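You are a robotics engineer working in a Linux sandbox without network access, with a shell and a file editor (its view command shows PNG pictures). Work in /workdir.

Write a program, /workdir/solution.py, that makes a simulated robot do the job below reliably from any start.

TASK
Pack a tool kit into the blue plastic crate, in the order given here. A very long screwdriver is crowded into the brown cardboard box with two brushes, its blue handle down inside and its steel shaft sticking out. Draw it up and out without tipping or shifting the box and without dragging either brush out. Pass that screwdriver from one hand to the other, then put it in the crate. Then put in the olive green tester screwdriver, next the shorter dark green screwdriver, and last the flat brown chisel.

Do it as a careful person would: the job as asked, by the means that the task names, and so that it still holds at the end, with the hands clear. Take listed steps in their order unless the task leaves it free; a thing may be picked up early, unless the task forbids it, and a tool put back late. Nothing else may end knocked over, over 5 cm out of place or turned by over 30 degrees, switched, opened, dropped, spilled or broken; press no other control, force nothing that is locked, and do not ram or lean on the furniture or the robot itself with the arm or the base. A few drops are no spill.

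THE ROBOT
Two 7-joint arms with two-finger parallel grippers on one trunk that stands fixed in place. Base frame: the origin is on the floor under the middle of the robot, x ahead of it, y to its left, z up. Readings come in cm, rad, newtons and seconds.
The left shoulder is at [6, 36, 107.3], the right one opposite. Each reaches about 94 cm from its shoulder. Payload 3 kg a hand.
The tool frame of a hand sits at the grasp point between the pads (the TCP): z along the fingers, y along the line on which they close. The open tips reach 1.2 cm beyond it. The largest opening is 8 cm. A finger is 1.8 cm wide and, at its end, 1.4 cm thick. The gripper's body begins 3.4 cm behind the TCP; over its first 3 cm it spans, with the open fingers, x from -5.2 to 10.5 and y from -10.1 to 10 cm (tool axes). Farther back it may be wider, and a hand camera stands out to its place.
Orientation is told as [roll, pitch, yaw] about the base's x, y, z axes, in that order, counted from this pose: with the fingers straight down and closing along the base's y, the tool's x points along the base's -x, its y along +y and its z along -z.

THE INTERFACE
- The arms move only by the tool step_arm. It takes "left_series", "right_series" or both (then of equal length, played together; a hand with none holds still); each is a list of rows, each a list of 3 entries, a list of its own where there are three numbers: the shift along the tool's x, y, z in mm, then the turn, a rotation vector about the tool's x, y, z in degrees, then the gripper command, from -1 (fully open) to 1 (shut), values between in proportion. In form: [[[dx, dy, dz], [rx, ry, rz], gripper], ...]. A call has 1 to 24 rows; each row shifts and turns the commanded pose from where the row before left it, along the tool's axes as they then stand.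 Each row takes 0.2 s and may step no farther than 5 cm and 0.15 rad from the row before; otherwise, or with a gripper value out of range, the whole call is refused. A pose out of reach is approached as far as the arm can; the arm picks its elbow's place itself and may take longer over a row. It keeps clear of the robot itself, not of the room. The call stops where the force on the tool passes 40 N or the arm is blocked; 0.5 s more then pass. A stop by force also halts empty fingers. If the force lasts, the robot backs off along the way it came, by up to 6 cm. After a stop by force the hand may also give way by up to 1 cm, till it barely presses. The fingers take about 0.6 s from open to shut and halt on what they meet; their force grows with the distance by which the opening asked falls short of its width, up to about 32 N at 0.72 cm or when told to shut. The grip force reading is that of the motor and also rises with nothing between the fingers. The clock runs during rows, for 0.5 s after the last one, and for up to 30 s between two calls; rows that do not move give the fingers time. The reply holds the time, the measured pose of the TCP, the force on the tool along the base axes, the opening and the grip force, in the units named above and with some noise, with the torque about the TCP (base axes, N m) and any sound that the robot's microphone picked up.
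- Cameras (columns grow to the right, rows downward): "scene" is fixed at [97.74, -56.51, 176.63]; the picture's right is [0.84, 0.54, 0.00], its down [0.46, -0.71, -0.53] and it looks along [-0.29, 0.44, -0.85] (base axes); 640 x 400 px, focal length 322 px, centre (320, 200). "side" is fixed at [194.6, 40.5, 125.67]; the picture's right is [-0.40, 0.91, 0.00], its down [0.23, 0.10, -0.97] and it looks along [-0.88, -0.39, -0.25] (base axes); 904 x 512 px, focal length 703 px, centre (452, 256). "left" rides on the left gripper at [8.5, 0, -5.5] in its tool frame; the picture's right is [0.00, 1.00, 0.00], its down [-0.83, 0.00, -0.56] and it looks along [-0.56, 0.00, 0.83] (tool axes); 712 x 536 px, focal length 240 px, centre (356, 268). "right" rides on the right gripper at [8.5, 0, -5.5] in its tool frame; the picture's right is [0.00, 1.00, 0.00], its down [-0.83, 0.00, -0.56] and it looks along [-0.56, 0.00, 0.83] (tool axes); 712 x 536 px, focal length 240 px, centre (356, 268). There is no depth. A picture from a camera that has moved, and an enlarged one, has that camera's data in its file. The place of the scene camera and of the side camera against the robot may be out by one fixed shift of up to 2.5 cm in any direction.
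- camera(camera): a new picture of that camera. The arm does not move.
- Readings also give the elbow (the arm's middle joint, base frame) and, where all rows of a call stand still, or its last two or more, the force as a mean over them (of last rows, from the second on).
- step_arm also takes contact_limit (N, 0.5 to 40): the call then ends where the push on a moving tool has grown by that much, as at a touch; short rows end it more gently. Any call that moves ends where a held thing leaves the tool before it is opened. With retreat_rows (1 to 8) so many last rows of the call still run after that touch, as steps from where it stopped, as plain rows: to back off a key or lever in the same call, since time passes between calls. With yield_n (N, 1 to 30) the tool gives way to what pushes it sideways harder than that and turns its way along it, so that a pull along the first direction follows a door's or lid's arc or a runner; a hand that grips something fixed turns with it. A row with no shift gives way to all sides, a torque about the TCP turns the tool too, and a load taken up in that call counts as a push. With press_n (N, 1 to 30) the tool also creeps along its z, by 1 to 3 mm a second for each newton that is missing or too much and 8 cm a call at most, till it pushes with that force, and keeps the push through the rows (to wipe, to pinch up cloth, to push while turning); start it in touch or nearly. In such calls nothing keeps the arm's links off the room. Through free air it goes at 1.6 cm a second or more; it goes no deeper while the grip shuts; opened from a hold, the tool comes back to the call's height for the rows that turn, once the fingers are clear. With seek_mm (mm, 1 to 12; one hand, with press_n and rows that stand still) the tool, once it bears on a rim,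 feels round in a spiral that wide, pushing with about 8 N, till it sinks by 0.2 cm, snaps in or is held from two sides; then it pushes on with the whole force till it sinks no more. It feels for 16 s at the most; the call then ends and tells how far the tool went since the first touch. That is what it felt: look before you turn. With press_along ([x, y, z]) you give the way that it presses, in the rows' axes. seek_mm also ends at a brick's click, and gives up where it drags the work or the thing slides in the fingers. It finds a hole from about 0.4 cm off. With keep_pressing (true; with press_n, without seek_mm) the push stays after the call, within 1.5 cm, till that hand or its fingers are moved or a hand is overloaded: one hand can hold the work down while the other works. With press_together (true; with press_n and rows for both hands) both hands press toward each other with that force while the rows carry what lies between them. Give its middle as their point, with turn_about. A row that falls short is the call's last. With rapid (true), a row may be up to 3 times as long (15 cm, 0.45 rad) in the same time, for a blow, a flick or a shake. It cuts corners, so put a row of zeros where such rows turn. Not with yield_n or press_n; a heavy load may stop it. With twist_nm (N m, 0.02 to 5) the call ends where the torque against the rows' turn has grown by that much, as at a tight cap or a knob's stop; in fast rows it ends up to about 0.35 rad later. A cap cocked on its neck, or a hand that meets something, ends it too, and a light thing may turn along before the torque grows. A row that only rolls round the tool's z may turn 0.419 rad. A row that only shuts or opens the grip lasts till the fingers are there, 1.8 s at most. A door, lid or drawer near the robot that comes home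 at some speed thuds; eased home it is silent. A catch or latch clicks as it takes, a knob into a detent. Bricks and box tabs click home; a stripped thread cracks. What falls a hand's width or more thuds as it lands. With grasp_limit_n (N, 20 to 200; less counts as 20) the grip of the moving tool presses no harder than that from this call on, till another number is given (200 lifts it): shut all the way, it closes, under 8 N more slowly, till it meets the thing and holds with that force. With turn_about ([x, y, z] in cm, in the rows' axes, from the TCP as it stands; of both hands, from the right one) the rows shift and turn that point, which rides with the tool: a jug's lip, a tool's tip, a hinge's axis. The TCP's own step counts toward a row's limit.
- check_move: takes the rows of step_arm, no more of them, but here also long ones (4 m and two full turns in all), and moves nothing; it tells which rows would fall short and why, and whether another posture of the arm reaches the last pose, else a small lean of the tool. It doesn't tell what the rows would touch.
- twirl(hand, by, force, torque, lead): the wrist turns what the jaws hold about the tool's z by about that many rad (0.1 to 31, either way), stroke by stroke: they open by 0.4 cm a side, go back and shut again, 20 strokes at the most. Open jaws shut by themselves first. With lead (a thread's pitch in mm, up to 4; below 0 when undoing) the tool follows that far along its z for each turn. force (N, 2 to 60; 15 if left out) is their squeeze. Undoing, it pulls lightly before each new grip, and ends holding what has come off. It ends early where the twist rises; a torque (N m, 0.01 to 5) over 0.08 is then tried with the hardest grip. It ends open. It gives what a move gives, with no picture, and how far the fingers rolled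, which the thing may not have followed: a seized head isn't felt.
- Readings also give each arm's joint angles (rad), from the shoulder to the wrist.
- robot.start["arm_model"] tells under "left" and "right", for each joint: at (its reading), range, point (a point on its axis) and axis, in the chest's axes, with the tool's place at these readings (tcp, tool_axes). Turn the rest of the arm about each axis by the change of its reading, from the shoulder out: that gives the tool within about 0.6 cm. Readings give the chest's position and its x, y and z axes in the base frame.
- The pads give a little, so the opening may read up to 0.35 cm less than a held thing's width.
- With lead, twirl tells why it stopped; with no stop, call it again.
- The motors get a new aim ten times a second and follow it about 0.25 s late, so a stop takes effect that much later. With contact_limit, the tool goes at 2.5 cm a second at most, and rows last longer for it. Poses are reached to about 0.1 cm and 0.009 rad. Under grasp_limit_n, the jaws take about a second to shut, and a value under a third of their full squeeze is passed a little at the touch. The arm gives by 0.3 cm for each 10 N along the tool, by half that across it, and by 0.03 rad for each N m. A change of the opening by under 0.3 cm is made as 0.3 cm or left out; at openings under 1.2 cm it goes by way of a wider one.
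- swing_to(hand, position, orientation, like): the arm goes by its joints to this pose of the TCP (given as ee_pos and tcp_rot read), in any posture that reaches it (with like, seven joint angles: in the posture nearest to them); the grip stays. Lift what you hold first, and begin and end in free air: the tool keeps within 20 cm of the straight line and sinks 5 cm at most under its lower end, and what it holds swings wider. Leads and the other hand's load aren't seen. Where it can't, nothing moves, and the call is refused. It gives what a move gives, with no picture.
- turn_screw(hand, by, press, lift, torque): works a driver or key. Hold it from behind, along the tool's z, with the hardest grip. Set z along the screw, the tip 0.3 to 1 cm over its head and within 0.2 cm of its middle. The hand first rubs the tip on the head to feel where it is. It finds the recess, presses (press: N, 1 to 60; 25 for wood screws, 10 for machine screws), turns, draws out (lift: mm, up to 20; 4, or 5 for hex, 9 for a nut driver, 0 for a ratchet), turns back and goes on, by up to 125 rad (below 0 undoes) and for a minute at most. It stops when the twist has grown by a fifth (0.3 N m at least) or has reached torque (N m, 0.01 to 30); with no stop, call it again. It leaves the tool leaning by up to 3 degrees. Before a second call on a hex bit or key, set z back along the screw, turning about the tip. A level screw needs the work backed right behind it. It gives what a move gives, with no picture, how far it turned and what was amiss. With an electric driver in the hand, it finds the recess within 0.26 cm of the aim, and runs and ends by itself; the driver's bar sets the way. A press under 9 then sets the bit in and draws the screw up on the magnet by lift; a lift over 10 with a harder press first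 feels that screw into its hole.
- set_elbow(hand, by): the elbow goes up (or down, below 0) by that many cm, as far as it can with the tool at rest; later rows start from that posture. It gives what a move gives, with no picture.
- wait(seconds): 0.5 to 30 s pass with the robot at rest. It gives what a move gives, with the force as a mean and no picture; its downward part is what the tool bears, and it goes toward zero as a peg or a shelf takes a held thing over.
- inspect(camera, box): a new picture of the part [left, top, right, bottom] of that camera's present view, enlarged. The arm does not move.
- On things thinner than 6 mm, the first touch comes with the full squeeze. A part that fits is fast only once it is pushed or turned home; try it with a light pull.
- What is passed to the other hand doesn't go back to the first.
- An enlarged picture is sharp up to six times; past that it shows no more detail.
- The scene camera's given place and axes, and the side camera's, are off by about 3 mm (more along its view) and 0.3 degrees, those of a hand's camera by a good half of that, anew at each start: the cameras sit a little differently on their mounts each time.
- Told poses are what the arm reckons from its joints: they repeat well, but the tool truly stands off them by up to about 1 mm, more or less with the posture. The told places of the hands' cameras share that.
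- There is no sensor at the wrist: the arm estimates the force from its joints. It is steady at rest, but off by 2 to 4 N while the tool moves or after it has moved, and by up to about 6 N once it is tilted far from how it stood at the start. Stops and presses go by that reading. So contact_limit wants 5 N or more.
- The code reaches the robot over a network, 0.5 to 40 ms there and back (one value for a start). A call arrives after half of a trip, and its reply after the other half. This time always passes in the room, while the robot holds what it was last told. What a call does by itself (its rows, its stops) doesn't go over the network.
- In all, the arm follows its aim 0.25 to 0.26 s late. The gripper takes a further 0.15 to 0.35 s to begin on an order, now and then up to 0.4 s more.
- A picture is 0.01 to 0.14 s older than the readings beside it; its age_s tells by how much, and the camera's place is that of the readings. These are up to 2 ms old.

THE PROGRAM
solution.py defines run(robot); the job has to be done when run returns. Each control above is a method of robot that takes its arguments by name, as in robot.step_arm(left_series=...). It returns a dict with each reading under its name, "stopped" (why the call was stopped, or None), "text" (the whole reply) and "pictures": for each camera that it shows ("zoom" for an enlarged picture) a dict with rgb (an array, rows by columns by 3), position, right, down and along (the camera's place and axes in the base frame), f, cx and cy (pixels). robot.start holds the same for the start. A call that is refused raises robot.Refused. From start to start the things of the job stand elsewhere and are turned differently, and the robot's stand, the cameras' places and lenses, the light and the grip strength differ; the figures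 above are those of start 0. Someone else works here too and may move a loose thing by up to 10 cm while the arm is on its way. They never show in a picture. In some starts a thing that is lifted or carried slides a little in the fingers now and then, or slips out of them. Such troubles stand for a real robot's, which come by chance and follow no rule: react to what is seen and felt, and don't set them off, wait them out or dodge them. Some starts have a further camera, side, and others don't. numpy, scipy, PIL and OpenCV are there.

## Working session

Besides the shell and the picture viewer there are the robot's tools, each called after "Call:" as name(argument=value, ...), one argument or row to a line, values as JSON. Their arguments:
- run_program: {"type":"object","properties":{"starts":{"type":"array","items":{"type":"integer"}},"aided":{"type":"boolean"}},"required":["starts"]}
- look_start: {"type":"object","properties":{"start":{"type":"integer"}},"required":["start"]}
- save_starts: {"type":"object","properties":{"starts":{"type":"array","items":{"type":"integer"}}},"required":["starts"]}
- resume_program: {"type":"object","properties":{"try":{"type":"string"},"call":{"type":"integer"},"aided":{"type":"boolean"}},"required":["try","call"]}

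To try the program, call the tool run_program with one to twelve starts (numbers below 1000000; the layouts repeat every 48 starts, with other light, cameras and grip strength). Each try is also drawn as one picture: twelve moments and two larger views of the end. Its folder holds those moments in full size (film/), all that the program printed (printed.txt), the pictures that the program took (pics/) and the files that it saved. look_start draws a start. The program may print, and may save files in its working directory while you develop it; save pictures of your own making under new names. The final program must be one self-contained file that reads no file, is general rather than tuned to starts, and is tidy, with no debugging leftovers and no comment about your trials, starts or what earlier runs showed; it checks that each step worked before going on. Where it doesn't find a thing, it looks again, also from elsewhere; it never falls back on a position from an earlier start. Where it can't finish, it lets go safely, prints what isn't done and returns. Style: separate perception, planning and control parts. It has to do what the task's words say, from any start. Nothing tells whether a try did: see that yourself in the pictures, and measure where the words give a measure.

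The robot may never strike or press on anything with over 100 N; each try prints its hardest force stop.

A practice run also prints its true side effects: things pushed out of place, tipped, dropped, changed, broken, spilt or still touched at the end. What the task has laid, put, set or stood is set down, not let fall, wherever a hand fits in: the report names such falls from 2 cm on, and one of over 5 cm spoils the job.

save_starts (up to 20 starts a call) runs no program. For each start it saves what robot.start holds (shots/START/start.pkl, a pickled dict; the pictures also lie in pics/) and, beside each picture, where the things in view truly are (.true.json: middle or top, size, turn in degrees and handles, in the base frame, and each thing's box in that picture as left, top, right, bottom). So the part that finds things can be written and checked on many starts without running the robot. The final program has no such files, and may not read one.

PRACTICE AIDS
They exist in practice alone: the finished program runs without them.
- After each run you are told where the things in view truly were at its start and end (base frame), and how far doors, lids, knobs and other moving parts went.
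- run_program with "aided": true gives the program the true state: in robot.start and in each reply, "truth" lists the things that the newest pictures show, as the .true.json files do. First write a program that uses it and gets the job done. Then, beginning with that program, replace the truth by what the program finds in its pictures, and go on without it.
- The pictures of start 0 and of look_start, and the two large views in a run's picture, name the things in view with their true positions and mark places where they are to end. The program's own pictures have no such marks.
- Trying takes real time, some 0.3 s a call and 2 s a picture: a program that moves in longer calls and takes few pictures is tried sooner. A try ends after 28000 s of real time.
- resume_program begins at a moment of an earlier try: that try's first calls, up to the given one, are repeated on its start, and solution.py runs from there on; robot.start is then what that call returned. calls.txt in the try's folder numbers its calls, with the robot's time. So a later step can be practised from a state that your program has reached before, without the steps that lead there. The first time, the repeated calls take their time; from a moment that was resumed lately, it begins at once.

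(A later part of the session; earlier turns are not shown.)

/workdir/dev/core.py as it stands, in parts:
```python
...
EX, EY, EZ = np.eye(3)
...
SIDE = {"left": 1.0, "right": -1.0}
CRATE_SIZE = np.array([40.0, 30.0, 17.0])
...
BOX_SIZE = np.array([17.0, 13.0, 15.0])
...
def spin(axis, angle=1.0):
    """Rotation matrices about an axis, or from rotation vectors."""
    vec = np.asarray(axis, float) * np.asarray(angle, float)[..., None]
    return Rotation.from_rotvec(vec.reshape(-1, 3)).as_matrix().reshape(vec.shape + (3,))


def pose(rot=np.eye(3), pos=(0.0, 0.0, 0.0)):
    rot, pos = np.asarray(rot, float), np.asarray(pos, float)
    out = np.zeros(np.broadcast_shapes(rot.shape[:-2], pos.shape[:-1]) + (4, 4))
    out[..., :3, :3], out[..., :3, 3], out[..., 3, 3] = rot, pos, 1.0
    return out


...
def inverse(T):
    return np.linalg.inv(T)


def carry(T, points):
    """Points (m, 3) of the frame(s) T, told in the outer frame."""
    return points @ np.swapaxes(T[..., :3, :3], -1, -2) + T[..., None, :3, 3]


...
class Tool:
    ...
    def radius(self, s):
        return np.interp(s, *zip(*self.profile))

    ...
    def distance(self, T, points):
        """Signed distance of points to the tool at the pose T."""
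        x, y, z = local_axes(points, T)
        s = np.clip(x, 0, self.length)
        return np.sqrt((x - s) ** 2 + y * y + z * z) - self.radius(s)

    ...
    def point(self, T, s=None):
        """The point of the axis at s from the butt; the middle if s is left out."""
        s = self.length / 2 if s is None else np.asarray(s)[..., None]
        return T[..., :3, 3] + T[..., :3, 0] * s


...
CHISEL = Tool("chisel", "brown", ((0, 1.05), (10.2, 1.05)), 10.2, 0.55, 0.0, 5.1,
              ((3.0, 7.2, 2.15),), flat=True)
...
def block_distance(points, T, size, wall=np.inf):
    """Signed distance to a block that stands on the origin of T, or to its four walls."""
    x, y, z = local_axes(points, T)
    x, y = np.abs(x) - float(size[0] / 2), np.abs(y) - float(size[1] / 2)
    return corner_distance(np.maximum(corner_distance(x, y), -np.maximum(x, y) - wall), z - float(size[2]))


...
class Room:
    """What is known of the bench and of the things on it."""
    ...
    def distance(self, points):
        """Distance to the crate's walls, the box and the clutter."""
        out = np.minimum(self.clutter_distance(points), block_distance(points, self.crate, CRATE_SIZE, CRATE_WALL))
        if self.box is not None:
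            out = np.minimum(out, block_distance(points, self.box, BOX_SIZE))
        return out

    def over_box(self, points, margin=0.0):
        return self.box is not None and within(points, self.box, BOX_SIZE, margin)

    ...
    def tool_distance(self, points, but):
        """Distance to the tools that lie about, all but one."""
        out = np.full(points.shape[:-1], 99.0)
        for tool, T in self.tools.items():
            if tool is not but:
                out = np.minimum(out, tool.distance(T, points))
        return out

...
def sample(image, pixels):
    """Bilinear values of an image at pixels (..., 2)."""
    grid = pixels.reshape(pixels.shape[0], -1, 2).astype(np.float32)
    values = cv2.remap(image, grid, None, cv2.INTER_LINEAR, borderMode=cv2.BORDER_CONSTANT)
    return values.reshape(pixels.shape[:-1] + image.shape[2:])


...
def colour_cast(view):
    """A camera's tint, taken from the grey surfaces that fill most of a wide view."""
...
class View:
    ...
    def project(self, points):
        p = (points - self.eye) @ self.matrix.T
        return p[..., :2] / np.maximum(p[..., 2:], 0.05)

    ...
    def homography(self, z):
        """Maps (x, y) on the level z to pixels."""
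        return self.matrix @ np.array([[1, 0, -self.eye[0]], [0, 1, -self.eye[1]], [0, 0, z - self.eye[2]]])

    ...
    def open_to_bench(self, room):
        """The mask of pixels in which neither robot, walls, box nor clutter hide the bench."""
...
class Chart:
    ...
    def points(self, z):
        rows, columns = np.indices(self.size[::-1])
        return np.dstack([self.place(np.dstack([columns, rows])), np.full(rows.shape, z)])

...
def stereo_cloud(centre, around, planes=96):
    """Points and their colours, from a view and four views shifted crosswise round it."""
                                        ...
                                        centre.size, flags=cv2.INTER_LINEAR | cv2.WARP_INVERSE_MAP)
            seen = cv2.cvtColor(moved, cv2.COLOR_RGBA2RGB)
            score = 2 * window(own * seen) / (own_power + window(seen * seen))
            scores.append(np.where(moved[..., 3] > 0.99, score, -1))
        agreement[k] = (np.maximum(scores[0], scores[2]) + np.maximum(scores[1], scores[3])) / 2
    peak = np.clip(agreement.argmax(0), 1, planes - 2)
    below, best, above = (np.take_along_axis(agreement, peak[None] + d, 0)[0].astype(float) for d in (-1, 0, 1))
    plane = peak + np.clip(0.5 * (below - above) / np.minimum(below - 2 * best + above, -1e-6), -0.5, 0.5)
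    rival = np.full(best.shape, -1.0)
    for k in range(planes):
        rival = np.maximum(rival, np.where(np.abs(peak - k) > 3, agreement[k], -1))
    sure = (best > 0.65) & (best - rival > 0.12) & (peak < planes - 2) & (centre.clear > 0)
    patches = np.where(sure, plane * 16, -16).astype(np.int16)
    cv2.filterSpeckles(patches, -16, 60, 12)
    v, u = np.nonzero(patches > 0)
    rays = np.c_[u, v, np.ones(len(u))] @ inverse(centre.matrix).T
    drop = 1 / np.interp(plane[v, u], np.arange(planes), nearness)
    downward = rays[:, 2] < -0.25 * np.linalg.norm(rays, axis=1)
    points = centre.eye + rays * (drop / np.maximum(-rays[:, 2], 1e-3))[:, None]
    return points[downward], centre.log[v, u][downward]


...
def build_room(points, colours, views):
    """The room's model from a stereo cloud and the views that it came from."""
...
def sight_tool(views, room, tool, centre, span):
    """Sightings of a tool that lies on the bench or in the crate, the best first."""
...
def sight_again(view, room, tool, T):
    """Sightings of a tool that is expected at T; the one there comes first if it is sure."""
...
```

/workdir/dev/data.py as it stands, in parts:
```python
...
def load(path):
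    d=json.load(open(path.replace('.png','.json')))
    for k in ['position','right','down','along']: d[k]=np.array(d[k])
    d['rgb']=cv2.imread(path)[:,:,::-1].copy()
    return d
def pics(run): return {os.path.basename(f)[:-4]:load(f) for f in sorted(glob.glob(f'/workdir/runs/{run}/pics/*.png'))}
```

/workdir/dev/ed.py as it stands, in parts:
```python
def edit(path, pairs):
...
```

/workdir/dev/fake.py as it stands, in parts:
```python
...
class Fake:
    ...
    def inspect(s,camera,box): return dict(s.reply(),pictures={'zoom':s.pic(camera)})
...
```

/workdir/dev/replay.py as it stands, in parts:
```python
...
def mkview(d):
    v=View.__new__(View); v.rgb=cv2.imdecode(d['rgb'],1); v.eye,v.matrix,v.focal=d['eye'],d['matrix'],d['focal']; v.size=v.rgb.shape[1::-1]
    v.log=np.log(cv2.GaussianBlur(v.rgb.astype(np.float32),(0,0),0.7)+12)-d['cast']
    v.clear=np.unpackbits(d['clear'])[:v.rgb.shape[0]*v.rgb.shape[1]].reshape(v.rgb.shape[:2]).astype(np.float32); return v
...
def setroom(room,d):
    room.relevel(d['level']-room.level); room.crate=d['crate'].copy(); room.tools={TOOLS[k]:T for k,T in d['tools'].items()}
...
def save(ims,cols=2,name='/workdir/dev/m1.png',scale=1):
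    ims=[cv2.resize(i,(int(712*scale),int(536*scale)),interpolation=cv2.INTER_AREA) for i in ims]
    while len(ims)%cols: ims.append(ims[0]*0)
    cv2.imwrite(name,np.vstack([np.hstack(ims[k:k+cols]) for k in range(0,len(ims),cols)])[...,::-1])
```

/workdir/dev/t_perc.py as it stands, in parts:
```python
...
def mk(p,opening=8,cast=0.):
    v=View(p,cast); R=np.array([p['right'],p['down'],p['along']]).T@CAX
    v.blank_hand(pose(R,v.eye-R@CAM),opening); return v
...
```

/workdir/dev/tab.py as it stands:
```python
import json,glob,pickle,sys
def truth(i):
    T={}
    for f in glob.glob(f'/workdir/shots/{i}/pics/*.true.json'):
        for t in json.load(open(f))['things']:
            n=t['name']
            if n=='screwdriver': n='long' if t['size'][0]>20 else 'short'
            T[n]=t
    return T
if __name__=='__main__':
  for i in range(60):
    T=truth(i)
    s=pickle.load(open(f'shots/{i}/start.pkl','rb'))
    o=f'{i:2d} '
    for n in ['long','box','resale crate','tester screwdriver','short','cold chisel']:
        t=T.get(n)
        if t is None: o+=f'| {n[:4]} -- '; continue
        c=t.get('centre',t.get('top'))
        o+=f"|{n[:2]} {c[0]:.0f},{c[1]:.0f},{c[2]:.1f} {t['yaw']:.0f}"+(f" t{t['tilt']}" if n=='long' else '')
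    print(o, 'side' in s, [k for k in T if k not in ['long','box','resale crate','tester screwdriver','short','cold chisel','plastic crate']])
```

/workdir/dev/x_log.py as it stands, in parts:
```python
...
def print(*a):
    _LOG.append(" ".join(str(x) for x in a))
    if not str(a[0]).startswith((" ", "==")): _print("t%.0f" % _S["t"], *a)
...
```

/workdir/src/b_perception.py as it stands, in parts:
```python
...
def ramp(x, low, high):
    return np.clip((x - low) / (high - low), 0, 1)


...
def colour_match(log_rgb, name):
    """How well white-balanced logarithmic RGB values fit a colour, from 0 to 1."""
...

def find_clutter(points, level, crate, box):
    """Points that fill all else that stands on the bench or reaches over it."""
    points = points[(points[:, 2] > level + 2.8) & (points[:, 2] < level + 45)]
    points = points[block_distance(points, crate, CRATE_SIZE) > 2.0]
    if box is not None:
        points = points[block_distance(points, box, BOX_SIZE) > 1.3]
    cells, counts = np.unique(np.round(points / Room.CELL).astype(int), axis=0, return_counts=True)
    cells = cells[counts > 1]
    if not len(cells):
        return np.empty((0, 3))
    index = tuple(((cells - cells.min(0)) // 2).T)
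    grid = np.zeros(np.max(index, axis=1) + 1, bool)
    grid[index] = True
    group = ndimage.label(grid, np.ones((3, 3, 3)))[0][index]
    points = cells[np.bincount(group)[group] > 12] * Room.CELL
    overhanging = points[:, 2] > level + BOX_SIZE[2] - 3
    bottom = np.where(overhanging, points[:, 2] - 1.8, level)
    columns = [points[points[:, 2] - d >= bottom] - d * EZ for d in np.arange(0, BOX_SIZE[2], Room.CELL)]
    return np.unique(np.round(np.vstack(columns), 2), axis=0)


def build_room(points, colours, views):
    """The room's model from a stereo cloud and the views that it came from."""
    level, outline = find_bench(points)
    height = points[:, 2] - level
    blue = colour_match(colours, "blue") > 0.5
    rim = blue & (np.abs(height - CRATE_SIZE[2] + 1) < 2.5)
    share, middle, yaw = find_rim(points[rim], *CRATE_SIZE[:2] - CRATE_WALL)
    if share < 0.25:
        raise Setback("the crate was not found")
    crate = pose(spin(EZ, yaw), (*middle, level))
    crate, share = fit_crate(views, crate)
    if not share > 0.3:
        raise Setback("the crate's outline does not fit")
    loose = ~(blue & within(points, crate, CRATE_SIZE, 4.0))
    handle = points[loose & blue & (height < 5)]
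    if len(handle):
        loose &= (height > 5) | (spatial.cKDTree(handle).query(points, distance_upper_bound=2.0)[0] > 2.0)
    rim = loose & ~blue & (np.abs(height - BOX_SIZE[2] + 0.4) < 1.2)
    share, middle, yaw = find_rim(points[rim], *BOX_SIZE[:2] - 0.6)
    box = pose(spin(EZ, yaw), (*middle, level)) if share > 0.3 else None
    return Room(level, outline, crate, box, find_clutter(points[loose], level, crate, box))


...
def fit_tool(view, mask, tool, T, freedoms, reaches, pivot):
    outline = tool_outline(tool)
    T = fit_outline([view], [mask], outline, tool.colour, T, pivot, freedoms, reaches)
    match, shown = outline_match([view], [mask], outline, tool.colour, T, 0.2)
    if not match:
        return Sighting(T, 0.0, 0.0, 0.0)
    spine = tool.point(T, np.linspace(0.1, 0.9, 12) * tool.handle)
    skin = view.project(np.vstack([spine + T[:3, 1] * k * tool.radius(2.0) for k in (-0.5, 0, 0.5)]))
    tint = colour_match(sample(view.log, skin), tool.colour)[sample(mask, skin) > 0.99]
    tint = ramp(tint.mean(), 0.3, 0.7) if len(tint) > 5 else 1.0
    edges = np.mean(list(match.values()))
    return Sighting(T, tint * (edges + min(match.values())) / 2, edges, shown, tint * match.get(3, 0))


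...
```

```bash
cd /workdir; cat dev/data.py; cat > dev/cloud.py <<'E'
"""stereo cloud of a run's survey, cached"""
import sys,pickle,os
sys.path.insert(0,'/workdir/dev')
from core import *
from t_perc import mk
import json
from PIL import Image
def pic(run,name):
    d=json.load(open(f'/workdir/runs/{run}/pics/{name}.json')); d['rgb']=np.array(Image.open(f'/workdir/runs/{run}/pics/{name}.png').convert('RGB')); return d
def survey(run):
    from data import pics
    names=sorted(f[:-4] for f in os.listdir(f'/workdir/runs/{run}/pics') if f.endswith('.png'))
    p=pics(run,[n for n in names if n.endswith(('left','right'))][:12])
    casts={h:colour_cast(mk(p['000_'+h])) for h in SIDE}
    V={h:[mk(v,8,casts[h]) for k,v in p.items() if k.endswith(h) and k[:3]!='000'] for h in SIDE}
    fn=f'/tmp/cloud_{run}.pkl'
    if not os.path.exists(fn):
        C=[stereo_cloud(v[4],v[:4]) for v in V.values()]
        pickle.dump((np.vstack([c[0] for c in C]).astype(np.float32),np.vstack([c[1] for c in C])),open(fn,'wb'))
    P,C=pickle.load(open(fn,'rb'))
    return P.astype(float),C,V['left'][::2]+V['right'][-1:],V
E
```

```text
import json,glob,cv2,numpy as np,os
def load(path):
    d=json.load(open(path.replace('.png','.json')))
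    for k in ['position','right','down','along']: d[k]=np.array(d[k])
    d['rgb']=cv2.imread(path)[:,:,::-1].copy()
    return d
def pics(run): return {os.path.basename(f)[:-4]:load(f) for f in sorted(glob.glob(f'/workdir/runs/{run}/pics/*.png'))}
```

```bash
cd /workdir; sed -i "s/    from data import pics/    from data import load/; s|    p=pics(run,\[n for n in names if n.endswith(('left','right'))\]\[:12\])|    p={n:load(f'/workdir/runs/{run}/pics/{n}.png') for n in [n for n in names if n.endswith(('left','right'))][:12]}|" dev/cloud.py; cat > dev/t_35.py <<'E'
from cloud import *
from replay import save
run=sys.argv[1]
P,C,views,V=survey(run)
room=build_room(P,C,views)
print(room.level,room.crate[:3,3],room.box[:3,3])
ims=[]
for v in (V['left'][-1],V['right'][-1]):
    im=v.rgb.copy(); c=room.clutter[room.clutter[:,2]>room.level+12]
    for u,w in v.project(c):
        if 0<=u<712 and 0<=w<536: im[int(w),int(u)]=(0,255,0)
    ims.append(im)
# top view of high points
def top(pts,cols):
    im=np.zeros((536,712,3),np.uint8)
    u=(356-(pts[:,1]-10)*9).astype(int); w=(268-(pts[:,0]-88)*9).astype(int); ok=(u>=0)&(u<712)&(w>=0)&(w<536)
    im[w[ok],u[ok]]=cols[ok]; return im
h=P[:,2]>room.level+15
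ims.append(top(P[h],np.clip(np.exp(C[h])*1.3,0,255)))
ims.append(top(P[h],cv2.applyColorMap(np.clip((P[h,2]-room.level-15)*32,0,255).astype(np.uint8)[:,None],cv2.COLORMAP_JET)[:,0,::-1]))
c=room.clutter[room.clutter[:,2]>room.level+12]
im=top(c,np.full((len(c),3),255)); ims[-1]=np.maximum(ims[-1],im)
save(ims,scale=0.9)
E
dev/py dev/t_35.py 034_start35
```

```text
75.29973602294922 [81.76 23.02 75.3 ] [91.75 -6.   75.3 ]
```

View /workdir/dev/m1.png

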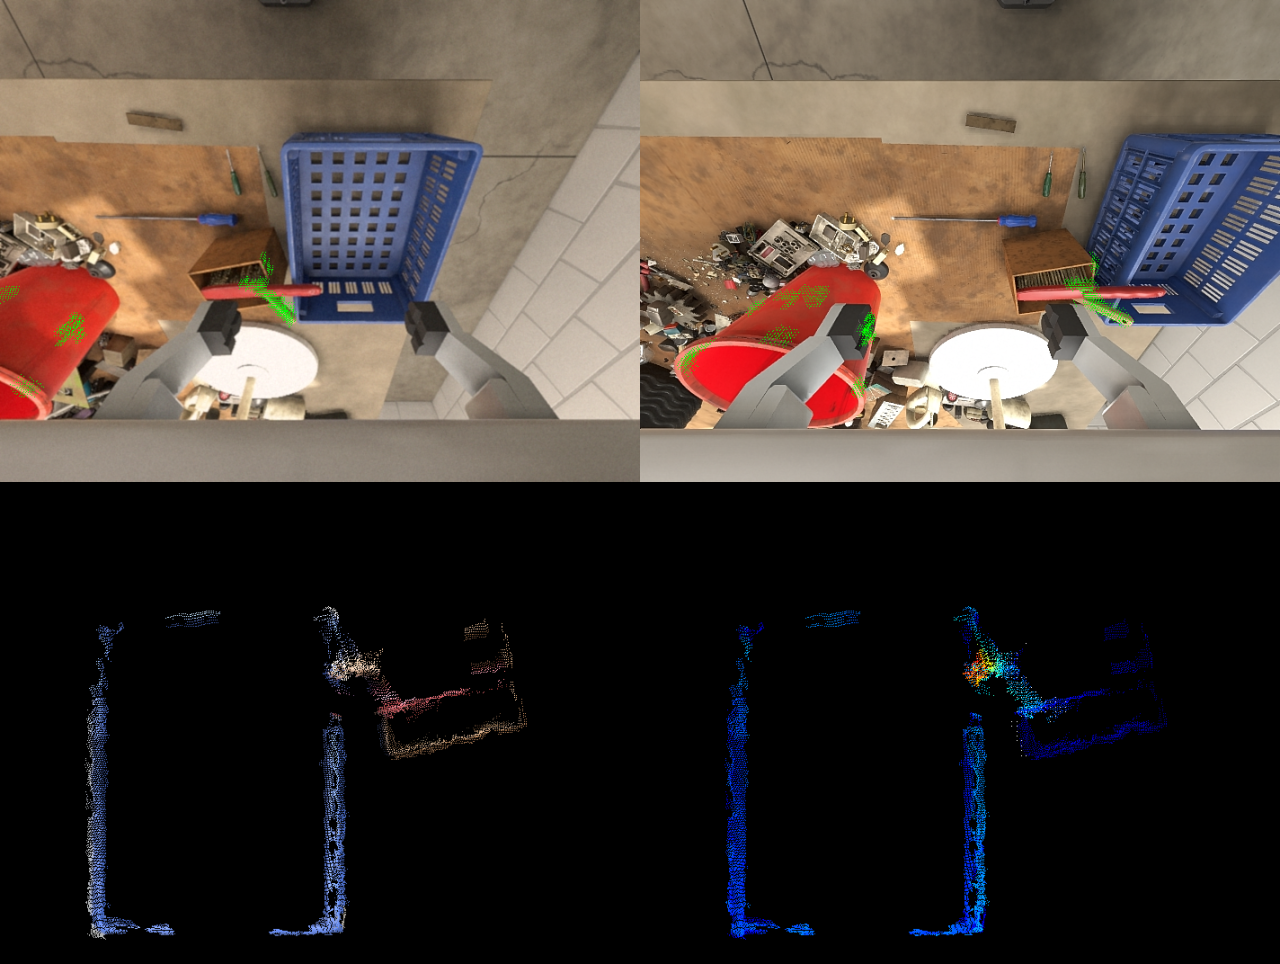

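```bash
cd /workdir; cat > dev/t_st.py <<'E'
from cloud import *
np.set_printoptions(precision=2,suppress=True,linewidth=250)
run=sys.argv[1]
P,C,views,V=survey(run)
def curves(centre,around,pix,planes=96):
    def detail(view): return view.log - cv2.GaussianBlur(view.log, (0, 0), 4)
    def window(image): return cv2.blur(cv2.transform(image, np.ones((1, 3), np.float32)), (7, 7))
    nearness = np.linspace(1 / (centre.eye[2] + 30), 1 / 15, planes)
    own = detail(centre); own_power = window(own * own) + 3e-4
    layers = [np.dstack([detail(view), view.clear]) for view in around]
    out=[]
    for k, z in enumerate(centre.eye[2] - 1 / nearness):
        scores = []
        for view, layer in zip(around, layers):
            moved = cv2.warpPerspective(layer, view.homography(z) @ inverse(centre.homography(z)), centre.size, flags=cv2.INTER_LINEAR | cv2.WARP_INVERSE_MAP)
            seen = cv2.cvtColor(moved, cv2.COLOR_RGBA2RGB)
            score = 2 * window(own * seen) / (own_power + window(seen * seen))
            scores.append(np.where(moved[..., 3] > 0.99, score, -1)[pix[:,1],pix[:,0]])
        out.append(scores)
    return centre.eye[2] - 1 / nearness,np.array(out)
pix=np.array([(340,317),(340,322),(340,327),(480,326),(560,322),(560,330)])
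for h,px in (('left',pix[:3]),('right',pix[3:])):
    z,c=curves(V[h][4],V[h][:4],px)
    sel=np.where((z>80)&(z<100))[0]
    print('z',z[sel].round(0))
    for i in range(len(px)):
        print(px[i],'x',np.maximum(c[sel,0,i],c[sel,2,i])); print(px[i],'y',np.maximum(c[sel,1,i],c[sel,3,i]))
E
dev/py dev/t_st.py 034_start35
```

```text
z [ 81.  82.  83.  84.  86.  87.  87.  88.  89.  90.  91.  92.  92.  93.  94.  94.  95.  96.  96.  97.  97.  98.  98.  99.  99. 100.]
[340 317] x [0.15 0.17 0.19 0.23 0.28 0.33 0.39 0.47 0.55 0.63 0.72 0.8  0.87 0.91 0.93 0.93 0.91 0.86 0.79 0.73 0.64 0.53 0.43 0.32 0.26 0.24]
[340 317] y [0.89 0.9  0.9  0.9  0.9  0.9  0.9  0.89 0.87 0.86 0.84 0.83 0.82 0.82 0.81 0.81 0.81 0.8  0.79 0.79 0.78 0.77 0.76 0.76 0.75 0.75]
[340 322] x [-0.27 -0.25 -0.19 -0.08  0.11  0.34  0.48  0.58  0.64  0.7   0.75  0.84  0.9   0.96  0.99  0.99  0.99  0.98  0.95  0.92  0.87  0.81  0.76  0.7   0.65  0.6 ]
[340 322] y [0.98 0.98 0.98 0.98 0.98 0.98 0.98 0.98 0.98 0.98 0.98 0.98 0.98 0.98 0.98 0.98 0.97 0.96 0.95 0.95 0.94 0.94 0.93 0.93 0.93 0.93]
[340 327] x [0.02 0.1  0.19 0.27 0.35 0.43 0.49 0.56 0.61 0.65 0.72 0.79 0.84 0.9  0.95 0.98 0.99 0.97 0.93 0.86 0.77 0.68 0.57 0.43 0.32 0.2 ]
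[340 327] y [0.93 0.93 0.95 0.97 0.97 0.98 0.98 0.98 0.98 0.98 0.98 0.99 0.99 0.99 0.99 0.98 0.98 0.97 0.97 0.96 0.95 0.94 0.93 0.93 0.92 0.92]
z [ 81.  82.  83.  85.  86.  87.  88.  89.  89.  90.  91.  92.  93.  93.  94.  95.  95.  96.  96.  97.  97.  98.  98.  99.  99. 100.]
[480 326] x [ 0.47  0.62  0.72  0.79  0.83  0.86  0.88  0.91  0.94  0.96  0.97  0.97  0.96  0.89  0.78  0.72  0.62  0.58  0.49  0.34  0.17 -0.05 -0.23 -0.41 -0.54 -0.67]
[480 326] y [0.97 0.97 0.97 0.98 0.98 0.98 0.99 0.99 0.99 0.99 0.99 0.99 0.99 0.99 0.99 0.99 0.98 0.98 0.98 0.97 0.96 0.96 0.95 0.95 0.95 0.92]
[560 322] x [-0.1  -0.02  0.07  0.16  0.26  0.36  0.44  0.52  0.6   0.66  0.73  0.79  0.86  0.91  0.97  0.98  0.99  0.97  0.92  0.83  0.72  0.59  0.48  0.35  0.22  0.11]
[560 322] y [0.97 0.97 0.97 0.97 0.97 0.98 0.98 0.98 0.98 0.98 0.98 0.98 0.98 0.98 0.98 0.98 0.98 0.98 0.98 0.98 0.97 0.97 0.97 0.97 0.97 0.97]
[560 330] x [-0.11 -0.13 -0.16 -0.17 -0.21 -0.19 -0.05  0.1   0.27  0.43  0.59  0.75  0.86  0.92  0.97  0.98  0.94  0.86  0.74  0.56  0.36  0.17 -0.04 -0.19 -0.32 -0.45]
[560 330] y [0.97 0.97 0.98 0.98 0.98 0.99 0.99 0.99 0.99 0.99 0.99 1.   1.   1.   1.   1.   1.   1.   1.   1.   1.   1.   1.   1.   0.99 0.99]
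```

```bash
cd /workdir; cat > dev/t_st.py <<'E'
from cloud import *
import inspect,core
from tab import truth
np.set_printoptions(precision=1,suppress=True,linewidth=250)
src=inspect.getsource(core.stereo_cloud)
head,tail=src.split("    rival = np.full(best.shape, -1.0)\n")
tail="    rival = np.full(best.shape, -1.0)\n"+tail
tail=tail.replace("> 3,","> W,").replace("> 0.12","> M").replace("return points[downward], centre.log[v, u][downward]","yield points[downward], centre.log[v, u][downward]")
exec(head+"    for W,M in VAR:\n"+"".join("    "+l+"\n" for l in tail.splitlines()),globals())
VAR=[(3,0.12),(6,0.12),(8,0.15),(8,0.1)]
from data import load
for run in sys.argv[1:]:
    names=sorted(f[:-4] for f in os.listdir(f'/workdir/runs/{run}/pics') if f.endswith('.png'))
    p={n:load(f'/workdir/runs/{run}/pics/{n}.png') for n in [n for n in names if n.endswith(('left','right'))][:12]}
    casts={h:colour_cast(mk(p['000_'+h])) for h in SIDE}
    V={h:[mk(v,8,casts[h]) for k,v in p.items() if k.endswith(h) and k[:3]!='000'] for h in SIDE}
    T=truth(int(run.split('start')[1])%48); b=T['box']; box=pose(spin(EZ,np.radians(b['yaw'])),(*b['centre'][:2],75))
    red=carry(box,np.linspace((-19.8,0,18.5),(-9,0,17.5),12)); wire=carry(box,np.linspace((-13.5,4.4,21),(-9,4.4,17),5))
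    line=run
    for k,(a,c) in enumerate(zip(*[stereo_cloud(v[4],v[:4]) for v in V.values()])):
        P,C=np.vstack([a[0],c[0]]),np.vstack([a[1],c[1]])
        pickle.dump((P.astype(np.float32),C.astype(np.float16)),open(f'/tmp/cl_{run}_{k}.pkl','wb')) if k in(2,) else None
        room=build_room(P,C,V['left'][::2]+V['right'][-1:])
        cl=room.clutter; loc=carry(inverse(box),cl)
        false=(cl[:,0]<80)&(cl[:,1]>-38)&(cl[:,1]<50)&~((np.abs(loc[:,0]+6)<18)&(np.abs(loc[:,1])<10))
        line+=' | %.1f red %.1f wire %.1f false %4d box %.1f'%(room.level,room.distance(red).max(),room.distance(wire).max(),false.sum(),-1 if room.box is None else np.linalg.norm(room.box[:2,3]-box[:2,3]))
    print(line,flush=True)
E
export OMP_NUM_THREADS=1; R=($(cd runs; ls -d 034_* 028_*)); (dev/py dev/t_st.py ${R[@]:0:12} > /tmp/a.txt 2>&1 & dev/py dev/t_st.py ${R[@]:12:12} > /tmp/b.txt 2>&1; wait); cat /tmp/a.txt /tmp/b.txt
```

```text
028_start15 | 74.9 red 1.8 wire 2.2 false    0 box 0.9 | 74.9 red 1.0 wire 0.6 false    0 box 0.4 | 74.9 red 1.0 wire 0.6 false   91 box 0.6 | 74.9 red 1.0 wire 0.6 false  168 box 0.7
028_start16 | 74.8 red 1.8 wire 1.0 false    0 box 0.6 | 74.8 red 1.8 wire 1.0 false   37 box 0.9 | 74.8 red 1.8 wire 1.0 false    0 box 0.9 | 74.8 red 1.8 wire 0.8 false   38 box 0.9
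028_start17 | 74.9 red 1.2 wire 0.6 false    0 box 0.9 | 74.9 red 0.8 wire 0.0 false  134 box 0.9 | 74.9 red 0.8 wire 0.0 false  227 box 0.9 | 74.9 red 0.8 wire 0.0 false  325 box 1.1
028_start19 | 75.3 red 2.2 wire 0.6 false   52 box 1.2 | 75.3 red 1.3 wire 0.0 false   88 box 1.0 | 75.3 red 1.2 wire 0.0 false    0 box 1.0 | 75.3 red 1.2 wire 0.0 false   91 box 1.2
028_start21 | 75.1 red 2.0 wire 0.6 false    0 box 0.9 | 75.1 red 1.3 wire 0.6 false    0 box 0.9 | 75.1 red 1.3 wire 0.6 false    0 box 0.9 | 75.1 red 1.3 wire 0.6 false  102 box 1.2
028_start23 | 75.1 red 1.2 wire 0.0 false    0 box 0.6 | 75.1 red 1.2 wire 0.0 false    0 box 0.4 | 75.1 red 1.2 wire 0.0 false    0 box 0.4 | 75.1 red 1.2 wire 0.0 false    0 box 0.6
028_start24 | 74.9 red 1.2 wire 0.6 false    0 box 0.2 | 74.9 red 1.2 wire 0.0 false    0 box 0.2 | 74.9 red 1.2 wire 0.0 false    0 box 0.2 | 74.9 red 1.2 wire 0.0 false  124 box 0.2
028_start51 | 74.7 red 2.0 wire 0.6 false    0 box 0.3 | 74.7 red 0.6 wire 0.6 false    0 box 0.6 | 74.7 red 0.6 wire 0.6 false   78 box 0.6 | 74.7 red 0.6 wire 0.6 false   96 box 0.6
028_start54 | 75.0 red 2.1 wire 1.0 false    0 box 0.3 | 75.0 red 1.3 wire 0.6 false    0 box 0.3 | 75.0 red 1.3 wire 0.6 false    0 box 0.3 | 75.0 red 1.3 wire 0.6 false  151 box 0.3
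028_start7 | 75.1 red 6.0 wire 0.6 false    0 box 0.8 | 75.1 red 1.9 wire 0.6 false    0 box 0.4 | 75.1 red 1.9 wire 0.0 false  130 box 0.9 | 75.1 red 1.9 wire 0.0 false  208 box 0.4
028_start8 | 75.3 red 2.2 wire 0.6 false    0 box 1.0 | 75.3 red 0.6 wire 0.6 false    0 box 0.9 | 75.3 red 0.6 wire 0.0 false    0 box 0.9 | 75.3 red 0.6 wire 0.0 false  100 box 0.9
028_start84 | 75.0 red 1.3 wire 0.6 false    0 box 0.4 | 75.0 red 1.3 wire 0.6 false    0 box 0.2 | 75.0 red 1.3 wire 0.6 false    0 box 0.5 | 75.0 red 1.3 wire 0.6 false  115 box 0.5
034_start26 | 75.0 red 1.9 wire 1.0 false    0 box 0.2 | 75.0 red 1.2 wire 0.6 false   25 box 0.9 | 74.9 red 1.9 wire 0.6 false   25 box 0.9 | 75.0 red 1.3 wire 0.6 false   25 box 0.9
034_start28 | 74.7 red 2.0 wire 2.4 false    0 box 0.9 | 74.7 red 2.0 wire 2.3 false    0 box 0.4 | 74.7 red 2.0 wire 2.3 false  110 box 0.6 | 74.7 red 2.0 wire 2.3 false  238 box 0.6
034_start30 | 75.1 red 0.8 wire 0.8 false  138 box 0.6 | 75.1 red 0.8 wire 0.6 false  147 box 0.3 | 75.1 red 0.8 wire 0.6 false  147 box 0.3 | 75.1 red 0.8 wire 0.6 false  142 box 0.6
034_start31 | 74.8 red 3.1 wire 0.6 false    0 box 1.1 | 74.8 red 1.3 wire 0.0 false    0 box 1.8 | 74.8 red 1.3 wire 0.6 false    0 box 1.8 | 74.8 red 1.3 wire 0.0 false    0 box 1.6
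034_start32 | 74.2 red 2.5 wire 2.6 false    0 box 0.3 | 74.2 red 2.2 wire 2.6 false  144 box 0.5 | 74.2 red 2.2 wire 2.6 false   80 box 0.5 | 74.2 red 2.2 wire 2.6 false  316 box 0.8
034_start33 | 74.9 red 4.6 wire 1.8 false    0 box 0.3 | 74.9 red 2.1 wire 0.6 false    0 box 1.5 | 74.9 red 2.0 wire 0.6 false    0 box 1.3 | 74.9 red 2.0 wire 0.6 false  215 box 1.7
034_start34 | 75.1 red 0.6 wire 0.0 false    0 box 0.4 | 75.1 red 0.6 wire 0.0 false    0 box 0.9 | 75.1 red 0.6 wire 0.0 false    0 box 0.9 | 75.1 red 0.6 wire 0.0 false  203 box 0.9
034_start35 | 75.3 red 4.4 wire 0.6 false    0 box 1.2 | 75.3 red 0.6 wire 0.6 false    0 box 1.2 | 75.3 red 0.0 wire 0.6 false    0 box 1.1 | 75.3 red 0.0 wire 0.6 false   57 box 1.1
034_start37 | 74.9 red 1.9 wire 1.3 false    0 box 0.5 | 74.9 red 1.7 wire 1.3 false    0 box 0.7 | 74.9 red 1.7 wire 1.3 false    0 box 0.7 | 74.9 red 1.7 wire 1.3 false    0 box 0.7
034_start72 | 75.2 red 1.2 wire 0.6 false    0 box 0.5 | 75.2 red 0.6 wire 0.0 false    0 box 0.8 | 75.2 red 0.6 wire 0.0 false    0 box 0.8 | 75.2 red 0.6 wire 0.0 false    0 box 0.8
034_start73 | 75.5 red 1.9 wire 0.0 false   88 box 0.7 | 75.5 red 1.3 wire 0.0 false  104 box 0.7 | 75.5 red 1.3 wire 0.0 false  104 box 1.0 | 75.5 red 1.3 wire 0.0 false  104 box 1.0
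034_start77 | 75.3 red 2.0 wire 0.0 false    0 box 0.5 | 75.3 red 2.0 wire 0.0 false   53 box 0.8 | 75.3 red 2.0 wire 0.0 false   54 box 0.8 | 75.3 red 2.0 wire 0.0 false   54 box 0.8
```

```bash
cd /workdir; for r in 26 37; do grep -n "crate moved" runs/034_start$r/log.txt | cut -c1-110 | awk '{k=$0; sub(/.*box/,"",k); if (k!=p) print; p=k}'; done; cut -c1-170 runs/034_start37/log.txt | sed -n 22,42p; python3 - <<'E'
import re
s=open('/workdir/dev/t_st.py').read()
s=s.replace('"> W,"','"> W(peak),"').replace("VAR=[(3,0.12),(6,0.12),(8,0.15),(8,0.1)]","VAR=[(lambda p:np.maximum(3,p/6.3),0.12),(lambda p:np.maximum(3,p/4.5-2),0.12)]")
s=s.replace("    print(line,flush=True)","    print(line,np.unique(np.round(cl[false]/[5,5,40])*[5,5,40],axis=0)[:3,:2].tolist(),cl[false,2].max(initial=0),flush=True)").replace("k in(2,)","k in(1,)")
open('/workdir/dev/t_st.py','w').write(s)
E
export OMP_NUM_THREADS=1; R=($(cd runs; ls -d 034_* 028_*)); (dev/py dev/t_st.py ${R[@]:0:12} > /tmp/a.txt 2>&1 & dev/py dev/t_st.py ${R[@]:12:12} > /tmp/b.txt 2>&1; wait); cat /tmp/a.txt /tmp/b.txt
```

```text
90:  crate moved False 0.0s match 0.52 [('box', [81.5, -2.8, 82.6])]
99:  crate moved False 0.0s match 0.63 [('box', [81.5, -2.8, 82.6]), ('plastic crate', [75.8, 26.4, 83.5])]
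110:  crate moved False 0.0s match 0.63 [('box', [81.5, -2.7, 82.6]), ('plastic crate', [75.8, 26.4, 83.5])]
148:  crate moved False 0.0s match 0.63 [('box', [81.6, -2.7, 82.6]), ('plastic crate', [75.8, 26.4, 83.5])]
184:  crate moved False 0.0s match 0.46 [('box', [81.6, -2.6, 82.6]), ('plastic crate', [75.8, 26.4, 83.5])]
204:  crate moved False 0.0s match 0.64 [('box', [81.6, -2.6, 82.6])]
210:  crate moved False 0.0s match 0.62 [('box', [81.6, -2.6, 82.6]), ('plastic crate', [75.8, 26.4, 83.5])]
66:  crate moved False 0.0s match 0.79 [('box', [70.3, -31.2, 82.5]), ('plastic crate', [71.5, 27.1, 83.5])]
207:  crate moved False 0.0s match 0.79 [('box', [70.2, -31.5, 82.5])]
214:  crate moved False 0.0s match 0.76 [('box', [70.2, -31.5, 82.5]), ('plastic crate', [71.5, 27.1, 83.5])]
    #16 inspect {'camera': 'left', 'box': [161, 0, 552, 294]}
    #17 inspect {'camera': 'right', 'box': [164, 0, 549, 289]}
  sight long screwdriver [ 81.31 -25.26  75.9 ] -90 s0.66 e0.71 v0.72 | [ 81.3  -25.28  75.9 ] -90 s0.66 e0.71 v0.72 | [ 81.83 -25.69  75.9 ] -90 s0.65 e0.72 v0.78 true (
  sight tester screwdriver [ 55.38 -13.18  75.61] 97 s0.62 e0.72 v1.00 | [ 55.49 -13.6   75.61] 98 s0.61 e0.73 v1.00 | [ 56.24 -19.08  75.61] -82 s0.78 e0.80 v0.68 true (
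  sight short screwdriver [72.01 -2.63 75.66] 69 s0.68 e0.74 v1.00 | [72.12 -2.94 75.66] 68 s0.61 e0.64 v1.00 | [70.39 -7.05 75.66] -108 s0.33 e0.56 v1.00 true ([72.3, -2
  sight chisel [ 65.68 -17.97  75.45] -0 s0.61 e0.65 v0.96 | [ 65.78 -17.92  75.45] 1 s0.55 e0.57 v1.00 | [75.76 -5.14 75.45] 157 s0.24 e0.32 v1.00 true ([66.0, -18.0, 75
== fetch long screwdriver
  plan take the long screwdriver [  3.4   -0.36   0.15   0.    69.25 -10.51  23.31  -0.01   0.8   -0.73   0.84] cost 4.9 2.5s
  route left 1 0.1s
    #18 t55 l 15r [49.86, 52.02, 121.06] [-0.  -0.2 -0.5] w 7.99 F [0.1, -0.7, -0.2]  
  route right 1 0.1s
    #19 t60 r 20r [81.39, -11.96, 87.22] [-0.    0.15 -1.58] w 5.51 F [-3.0, 0.4, 0.6]  
    #20 camera {'camera': 'right'}
  again long screwdriver [ 81.89 -25.47  75.9 ] -90 s0.69 e0.69 v0.94 expected [ 81.31 -25.26  75.9 ] true ([81.7, -25.6, 76.1], -90.0, 2) 0.1s
    #21 t61 r 2r [81.83, -11.72, 85.17] [-0.    0.15 -1.56] w 5.51 F [-1.1, 1.5, -1.8]  
    #22 t64 r 17r c [81.79, -10.53, 77.14] [ 0.    0.14 -1.56] w 5.51 F [-1.2, 0.7, 0.2]  
    #23 t68 r 24r c [81.78, -10.55, 76.32] [ 0.    0.14 -1.56] w 5.51 F [-1.3, 0.8, 0.7] stopped in row 14 (right hand): the force on the tool changed by as much as was a
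    #24 t69 r 2r [81.8, -10.51, 76.44] [ 0.    0.14 -1.56] w 5.51 F [-0.8, 1.0, -0.2]  
    #25 camera {'camera': 'right'}
  last long screwdriver [ 81.99 -25.47  76.01] -90 s0.72 e0.74 v0.48 expected [ 81.89 -25.47  76.01] true ([81.7, -25.6, 76.1], -90.0, 2)
    #26 t70 r 1r [81.82, -10.5, 76.45] [ 0.    0.14 -1.56] w 3.0 F [-0.2, 1.3, -0.1]  
028_start15 | 74.9 red 1.0 wire 0.6 false    0 box 0.4 | 74.9 red 1.0 wire 0.6 false    0 box 0.4 [] 0.0
028_start16 | 74.8 red 1.8 wire 1.0 false   37 box 0.9 | 74.8 red 1.8 wire 1.0 false   37 box 0.9 [[60.0, -15.0], [65.0, -20.0], [65.0, -20.0]] 103.2
028_start17 | 74.9 red 0.8 wire 0.0 false    0 box 0.9 | 74.9 red 0.8 wire 0.0 false    0 box 0.9 [] 0.0
028_start19 | 75.3 red 1.3 wire 0.0 false   52 box 1.0 | 75.3 red 1.3 wire 0.0 false   52 box 1.0 [[45.0, -25.0]] 79.8
028_start21 | 75.1 red 1.3 wire 0.6 false    0 box 0.7 | 75.1 red 1.3 wire 0.6 false    0 box 0.7 [] 0.0
028_start23 | 75.1 red 1.2 wire 0.0 false    0 box 0.6 | 75.1 red 1.2 wire 0.0 false    0 box 0.6 [] 0.0
028_start24 | 74.9 red 1.2 wire 0.0 false    0 box 0.2 | 74.9 red 1.2 wire 0.0 false    0 box 0.2 [] 0.0
028_start51 | 74.7 red 0.6 wire 0.6 false    0 box 0.6 | 74.7 red 0.6 wire 0.6 false    0 box 0.6 [] 0.0
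028_start54 | 75.0 red 1.3 wire 0.6 false    0 box 0.1 | 75.0 red 1.3 wire 0.6 false    0 box 0.1 [] 0.0
028_start7 | 75.1 red 2.2 wire 0.6 false    0 box 0.4 | 75.1 red 1.9 wire 0.0 false    0 box 0.4 [] 0.0
028_start8 | 75.3 red 0.6 wire 0.6 false    0 box 0.9 | 75.3 red 0.6 wire 0.0 false    0 box 0.9 [] 0.0
028_start84 | 75.0 red 1.3 wire 0.6 false    0 box 0.2 | 75.0 red 1.3 wire 0.6 false    0 box 0.2 [] 0.0
034_start26 | 75.0 red 1.2 wire 0.6 false    0 box 0.7 | 75.0 red 1.2 wire 0.6 false    0 box 0.7 [] 0.0
034_start28 | 74.7 red 2.0 wire 2.3 false    0 box 0.2 | 74.7 red 2.0 wire 2.3 false    0 box 0.2 [] 0.0
034_start30 | 75.1 red 0.8 wire 0.6 false  138 box 0.1 | 75.1 red 0.8 wire 0.6 false  138 box 0.1 [[45.0, 25.0], [50.0, 25.0], [75.0, -15.0]] 81.6
034_start31 | 74.8 red 1.3 wire 0.0 false    0 box 1.6 | 74.8 red 1.3 wire 0.0 false    0 box 1.6 [] 0.0
034_start32 | 74.2 red 2.2 wire 2.6 false    0 box 0.3 | 74.2 red 2.2 wire 2.6 false    0 box 0.3 [] 0.0
034_start33 | 74.9 red 2.5 wire 0.6 false    0 box 1.5 | 74.9 red 2.1 wire 0.6 false    0 box 1.5 [] 0.0
034_start34 | 75.1 red 0.6 wire 0.0 false    0 box 0.9 | 75.1 red 0.6 wire 0.0 false    0 box 0.9 [] 0.0
034_start35 | 75.3 red 0.6 wire 0.6 false    0 box 0.7 | 75.3 red 0.6 wire 0.6 false    0 box 0.7 [] 0.0
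034_start37 | 74.9 red 1.7 wire 1.3 false    0 box 0.5 | 74.9 red 1.7 wire 1.3 false    0 box 0.5 [] 0.0
034_start72 | 75.2 red 0.6 wire 0.0 false    0 box 0.8 | 75.2 red 0.6 wire 0.0 false    0 box 0.8 [] 0.0
034_start73 | 75.5 red 1.3 wire 0.0 false   88 box 0.7 | 75.5 red 1.3 wire 0.0 false   88 box 0.7 [[80.0, -20.0], [80.0, -15.0]] 79.8
034_start77 | 75.3 red 2.0 wire 0.0 false    0 box 0.8 | 75.3 red 2.0 wire 0.0 false    0 box 0.8 [] 0.0
```

```bash
cd /workdir; cat > dev/t_ch.py <<'E'
from replay import *
import os
out=[]
def spread(v,mask,T):
    tool=CHISEL
    spine = tool.point(T, np.linspace(0.1, 0.9, 12) * tool.handle)+0.55*EZ
    skin = v.project(np.vstack([spine + T[:3, 1] * k * tool.radius(2.0) for k in (-0.5, 0, 0.5)]))
    cc=sample(v.log,skin)[sample(mask,skin)>0.99].mean(1)
    return 'std %.2f iqr %.2f'%(cc.std(),np.ptp(np.percentile(cc,[20,80])))
for run in sorted(os.listdir('/workdir/runs')):
    if run[:3] not in sys.argv[1:] or not os.path.exists(f'/workdir/runs/{run}/rec.pkl'): continue
    try: rec,room=load(run)
    except Exception as e: continue
    for s in rec:
        if s[0]=='again' and s[3]=='chisel' and s[5]:
            setroom(room,s[2])
            v=mkview(s[1][0]); mask=v.open_to_bench(room)
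            for o in sight_again(v,room,CHISEL,s[4])[:1]:
                if o.score>0.3: print(run,'AGAIN','s%.2f'%o.score,spread(v,mask,o.pose),flush=True)
        if s[0]=='sight' and s[3]=='chisel' and s[7]:
            setroom(room,s[2])
            for d in s[1]:
                v=mkview(d); mask=v.open_to_bench(room)
                for o in sight_tool([v],room,CHISEL,s[4],s[5]):
                    err=np.linalg.norm(CHISEL.point(o.pose)[:2]-s[7][0][:2])
                    if o.score>0.32: print(run,'TRUE ' if err<1.5 else 'false','s%.2f'%o.score,spread(v,mask,o.pose),'err %.0f'%err,flush=True)
E
export OMP_NUM_THREADS=1; (dev/py dev/t_ch.py 017 > /tmp/a.txt & dev/py dev/t_ch.py 028 034 > /tmp/b.txt; wait); cat /tmp/a.txt /tmp/b.txt > /tmp/c.txt; grep false /tmp/c.txt | sort -k3 -r | head -20; grep TRUE /tmp/c.txt | sort -k7 -r | head -4;  grep AGAIN /tmp/c.txt | sort -k7 -r| head -8
```

```text
034_start34 false s0.58 std 0.54 iqr 1.19 err 46
034_start34 false s0.51 std 0.29 iqr 0.64 err 41
028_start84 false s0.44 std 0.30 iqr 0.44 err 35
034_start72 false s0.44 std 0.28 iqr 0.62 err 37
034_start35 false s0.40 std 0.20 iqr 0.43 err 36
028_start23 false s0.40 std 0.16 iqr 0.18 err 2
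034_start32 false s0.39 std 0.09 iqr 0.13 err 3
034_start72 false s0.37 std 0.27 iqr 0.64 err 37
017_start50 false s0.37 std 0.12 iqr 0.23 err 29
034_start28 false s0.36 std 0.60 iqr 1.14 err 32
034_start28 false s0.36 std 0.15 iqr 0.30 err 25
017_start54 false s0.36 std 0.13 iqr 0.25 err 18
028_start54 false s0.36 std 0.13 iqr 0.24 err 18
034_start33 false s0.36 std 0.06 iqr 0.08 err 25
017_start84 false s0.35 std 0.33 iqr 0.38 err 40
034_start35 false s0.35 std 0.18 iqr 0.42 err 35
028_start23 false s0.35 std 0.14 iqr 0.19 err 19
028_start7 false s0.35 std 0.12 iqr 0.24 err 28
017_start84 false s0.34 std 0.14 iqr 0.16 err 15
028_start84 false s0.33 std 0.14 iqr 0.15 err 15
034_start28 TRUE  s0.40 std 0.12 iqr 0.22 err 0
034_start73 TRUE  s0.44 std 0.10 iqr 0.21 err 1
017_start48 TRUE  s0.57 std 0.10 iqr 0.21 err 0
034_start32 TRUE  s0.47 std 0.11 iqr 0.20 err 0
017_start75 AGAIN s0.60 std 0.19 iqr 0.42
017_start75 AGAIN s0.61 std 0.20 iqr 0.41
034_start35 AGAIN s0.54 std 0.20 iqr 0.39
017_start70 AGAIN s0.50 std 0.19 iqr 0.39
017_start70 AGAIN s0.46 std 0.18 iqr 0.37
028_start7 AGAIN s0.48 std 0.19 iqr 0.33
028_start21 AGAIN s0.43 std 0.15 iqr 0.28
034_start34 AGAIN s0.55 std 0.14 iqr 0.27
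```

```bash
cd /workdir; cat dev/ed.py; cat > /tmp/e1.py <<'E'
from ed import edit
edit('b_perception.py', [
("""    rival = np.full(best.shape, -1.0)
    for k in range(planes):
        rival = np.maximum(rival, np.where(np.abs(peak - k) > 3, agreement[k], -1))
""","""    rival, breadth = np.full(best.shape, -1.0), np.maximum(peak / 4.5 - 2, 3)
    for k in range(planes):
        rival = np.maximum(rival, np.where(np.abs(peak - k) > breadth, agreement[k], -1))
"""),
("def find_clutter(", "    overhanging = points", '''def heaps(points):
    """For each point, the number of the heap of touching points that it belongs to."""
    cells = np.round((points - points.min(0, initial=np.inf)) / Room.CELL).astype(int) // 2
    grid = np.zeros(cells.max(0, initial=0) + 1, bool)
    grid[tuple(cells.T)] = True
    return ndimage.label(grid, np.ones((3, 3, 3)))[0][tuple(cells.T)]


def find_clutter(points, level, crate, box):
    """Points that fill all else that stands on the bench or reaches over it."""
    points = points[(points[:, 2] > level + 2.8) & (points[:, 2] < level + 45)]
    points = points[block_distance(points, crate, CRATE_SIZE) > 2.0]
    if box is not None:
        points = points[block_distance(points, box, BOX_SIZE) > 1.3]
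    cells, counts = np.unique(np.round(points / Room.CELL).astype(int), axis=0, return_counts=True)
    points = cells[counts > 1] * Room.CELL
    heap = heaps(points)
    points = points[np.bincount(heap)[heap] > 12]
'''),
("def build_room(", '''def true_clutter(room):
    """The room's clutter without the heaps that are only its tools, or glints on them."""
    heap, apart = heaps(room.clutter), room.tool_distance(room.clutter, None)
    return room.clutter[np.isin(heap, heap[apart > 5.5]) & (apart > 2.5 * room.over_box(room.clutter, 25))]


def build_room('''),
("""    spine = tool.point(T, np.linspace(0.1, 0.9, 12) * tool.handle)
    skin""","    edges = np.mean(list(match","""    spine = tool.point(T, np.linspace(0.1, 0.9, 12) * tool.handle) + T[:3, 2] * tool.lying * tool.flat
    skin = view.project(np.vstack([spine + T[:3, 1] * k * tool.radius(2.0) for k in (-0.5, 0, 0.5)]))
    colours, tint = sample(view.log, skin)[sample(mask, skin) > 0.99], 1.0
    if len(colours) > 5:
        mottled = tool.flat * ramp(colours.mean(1).std(), 0.19, 0.28)
        tint = ramp(colour_match(colours, tool.colour).mean(), 0.3, 0.7) * (1 - mottled / 2)
"""),
])
E
sed -n 1,5p /dev/null
```

```text
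def edit(path, pairs):
    path='/workdir/src/'+path
    s=open(path).read()
    for p in pairs:
        if len(p)==2:
            assert s.count(p[0])==1,(path,p[0],s.count(p[0])); s=s.replace(p[0],p[1])
        else:
            assert s.count(p[0])==1,(path,p[0],s.count(p[0]))
            a=s.index(p[0]); b=s.index(p[1],a) if p[1] else len(s); s=s[:a]+p[2]+s[b:]
    open(path,'w').write(s)
```

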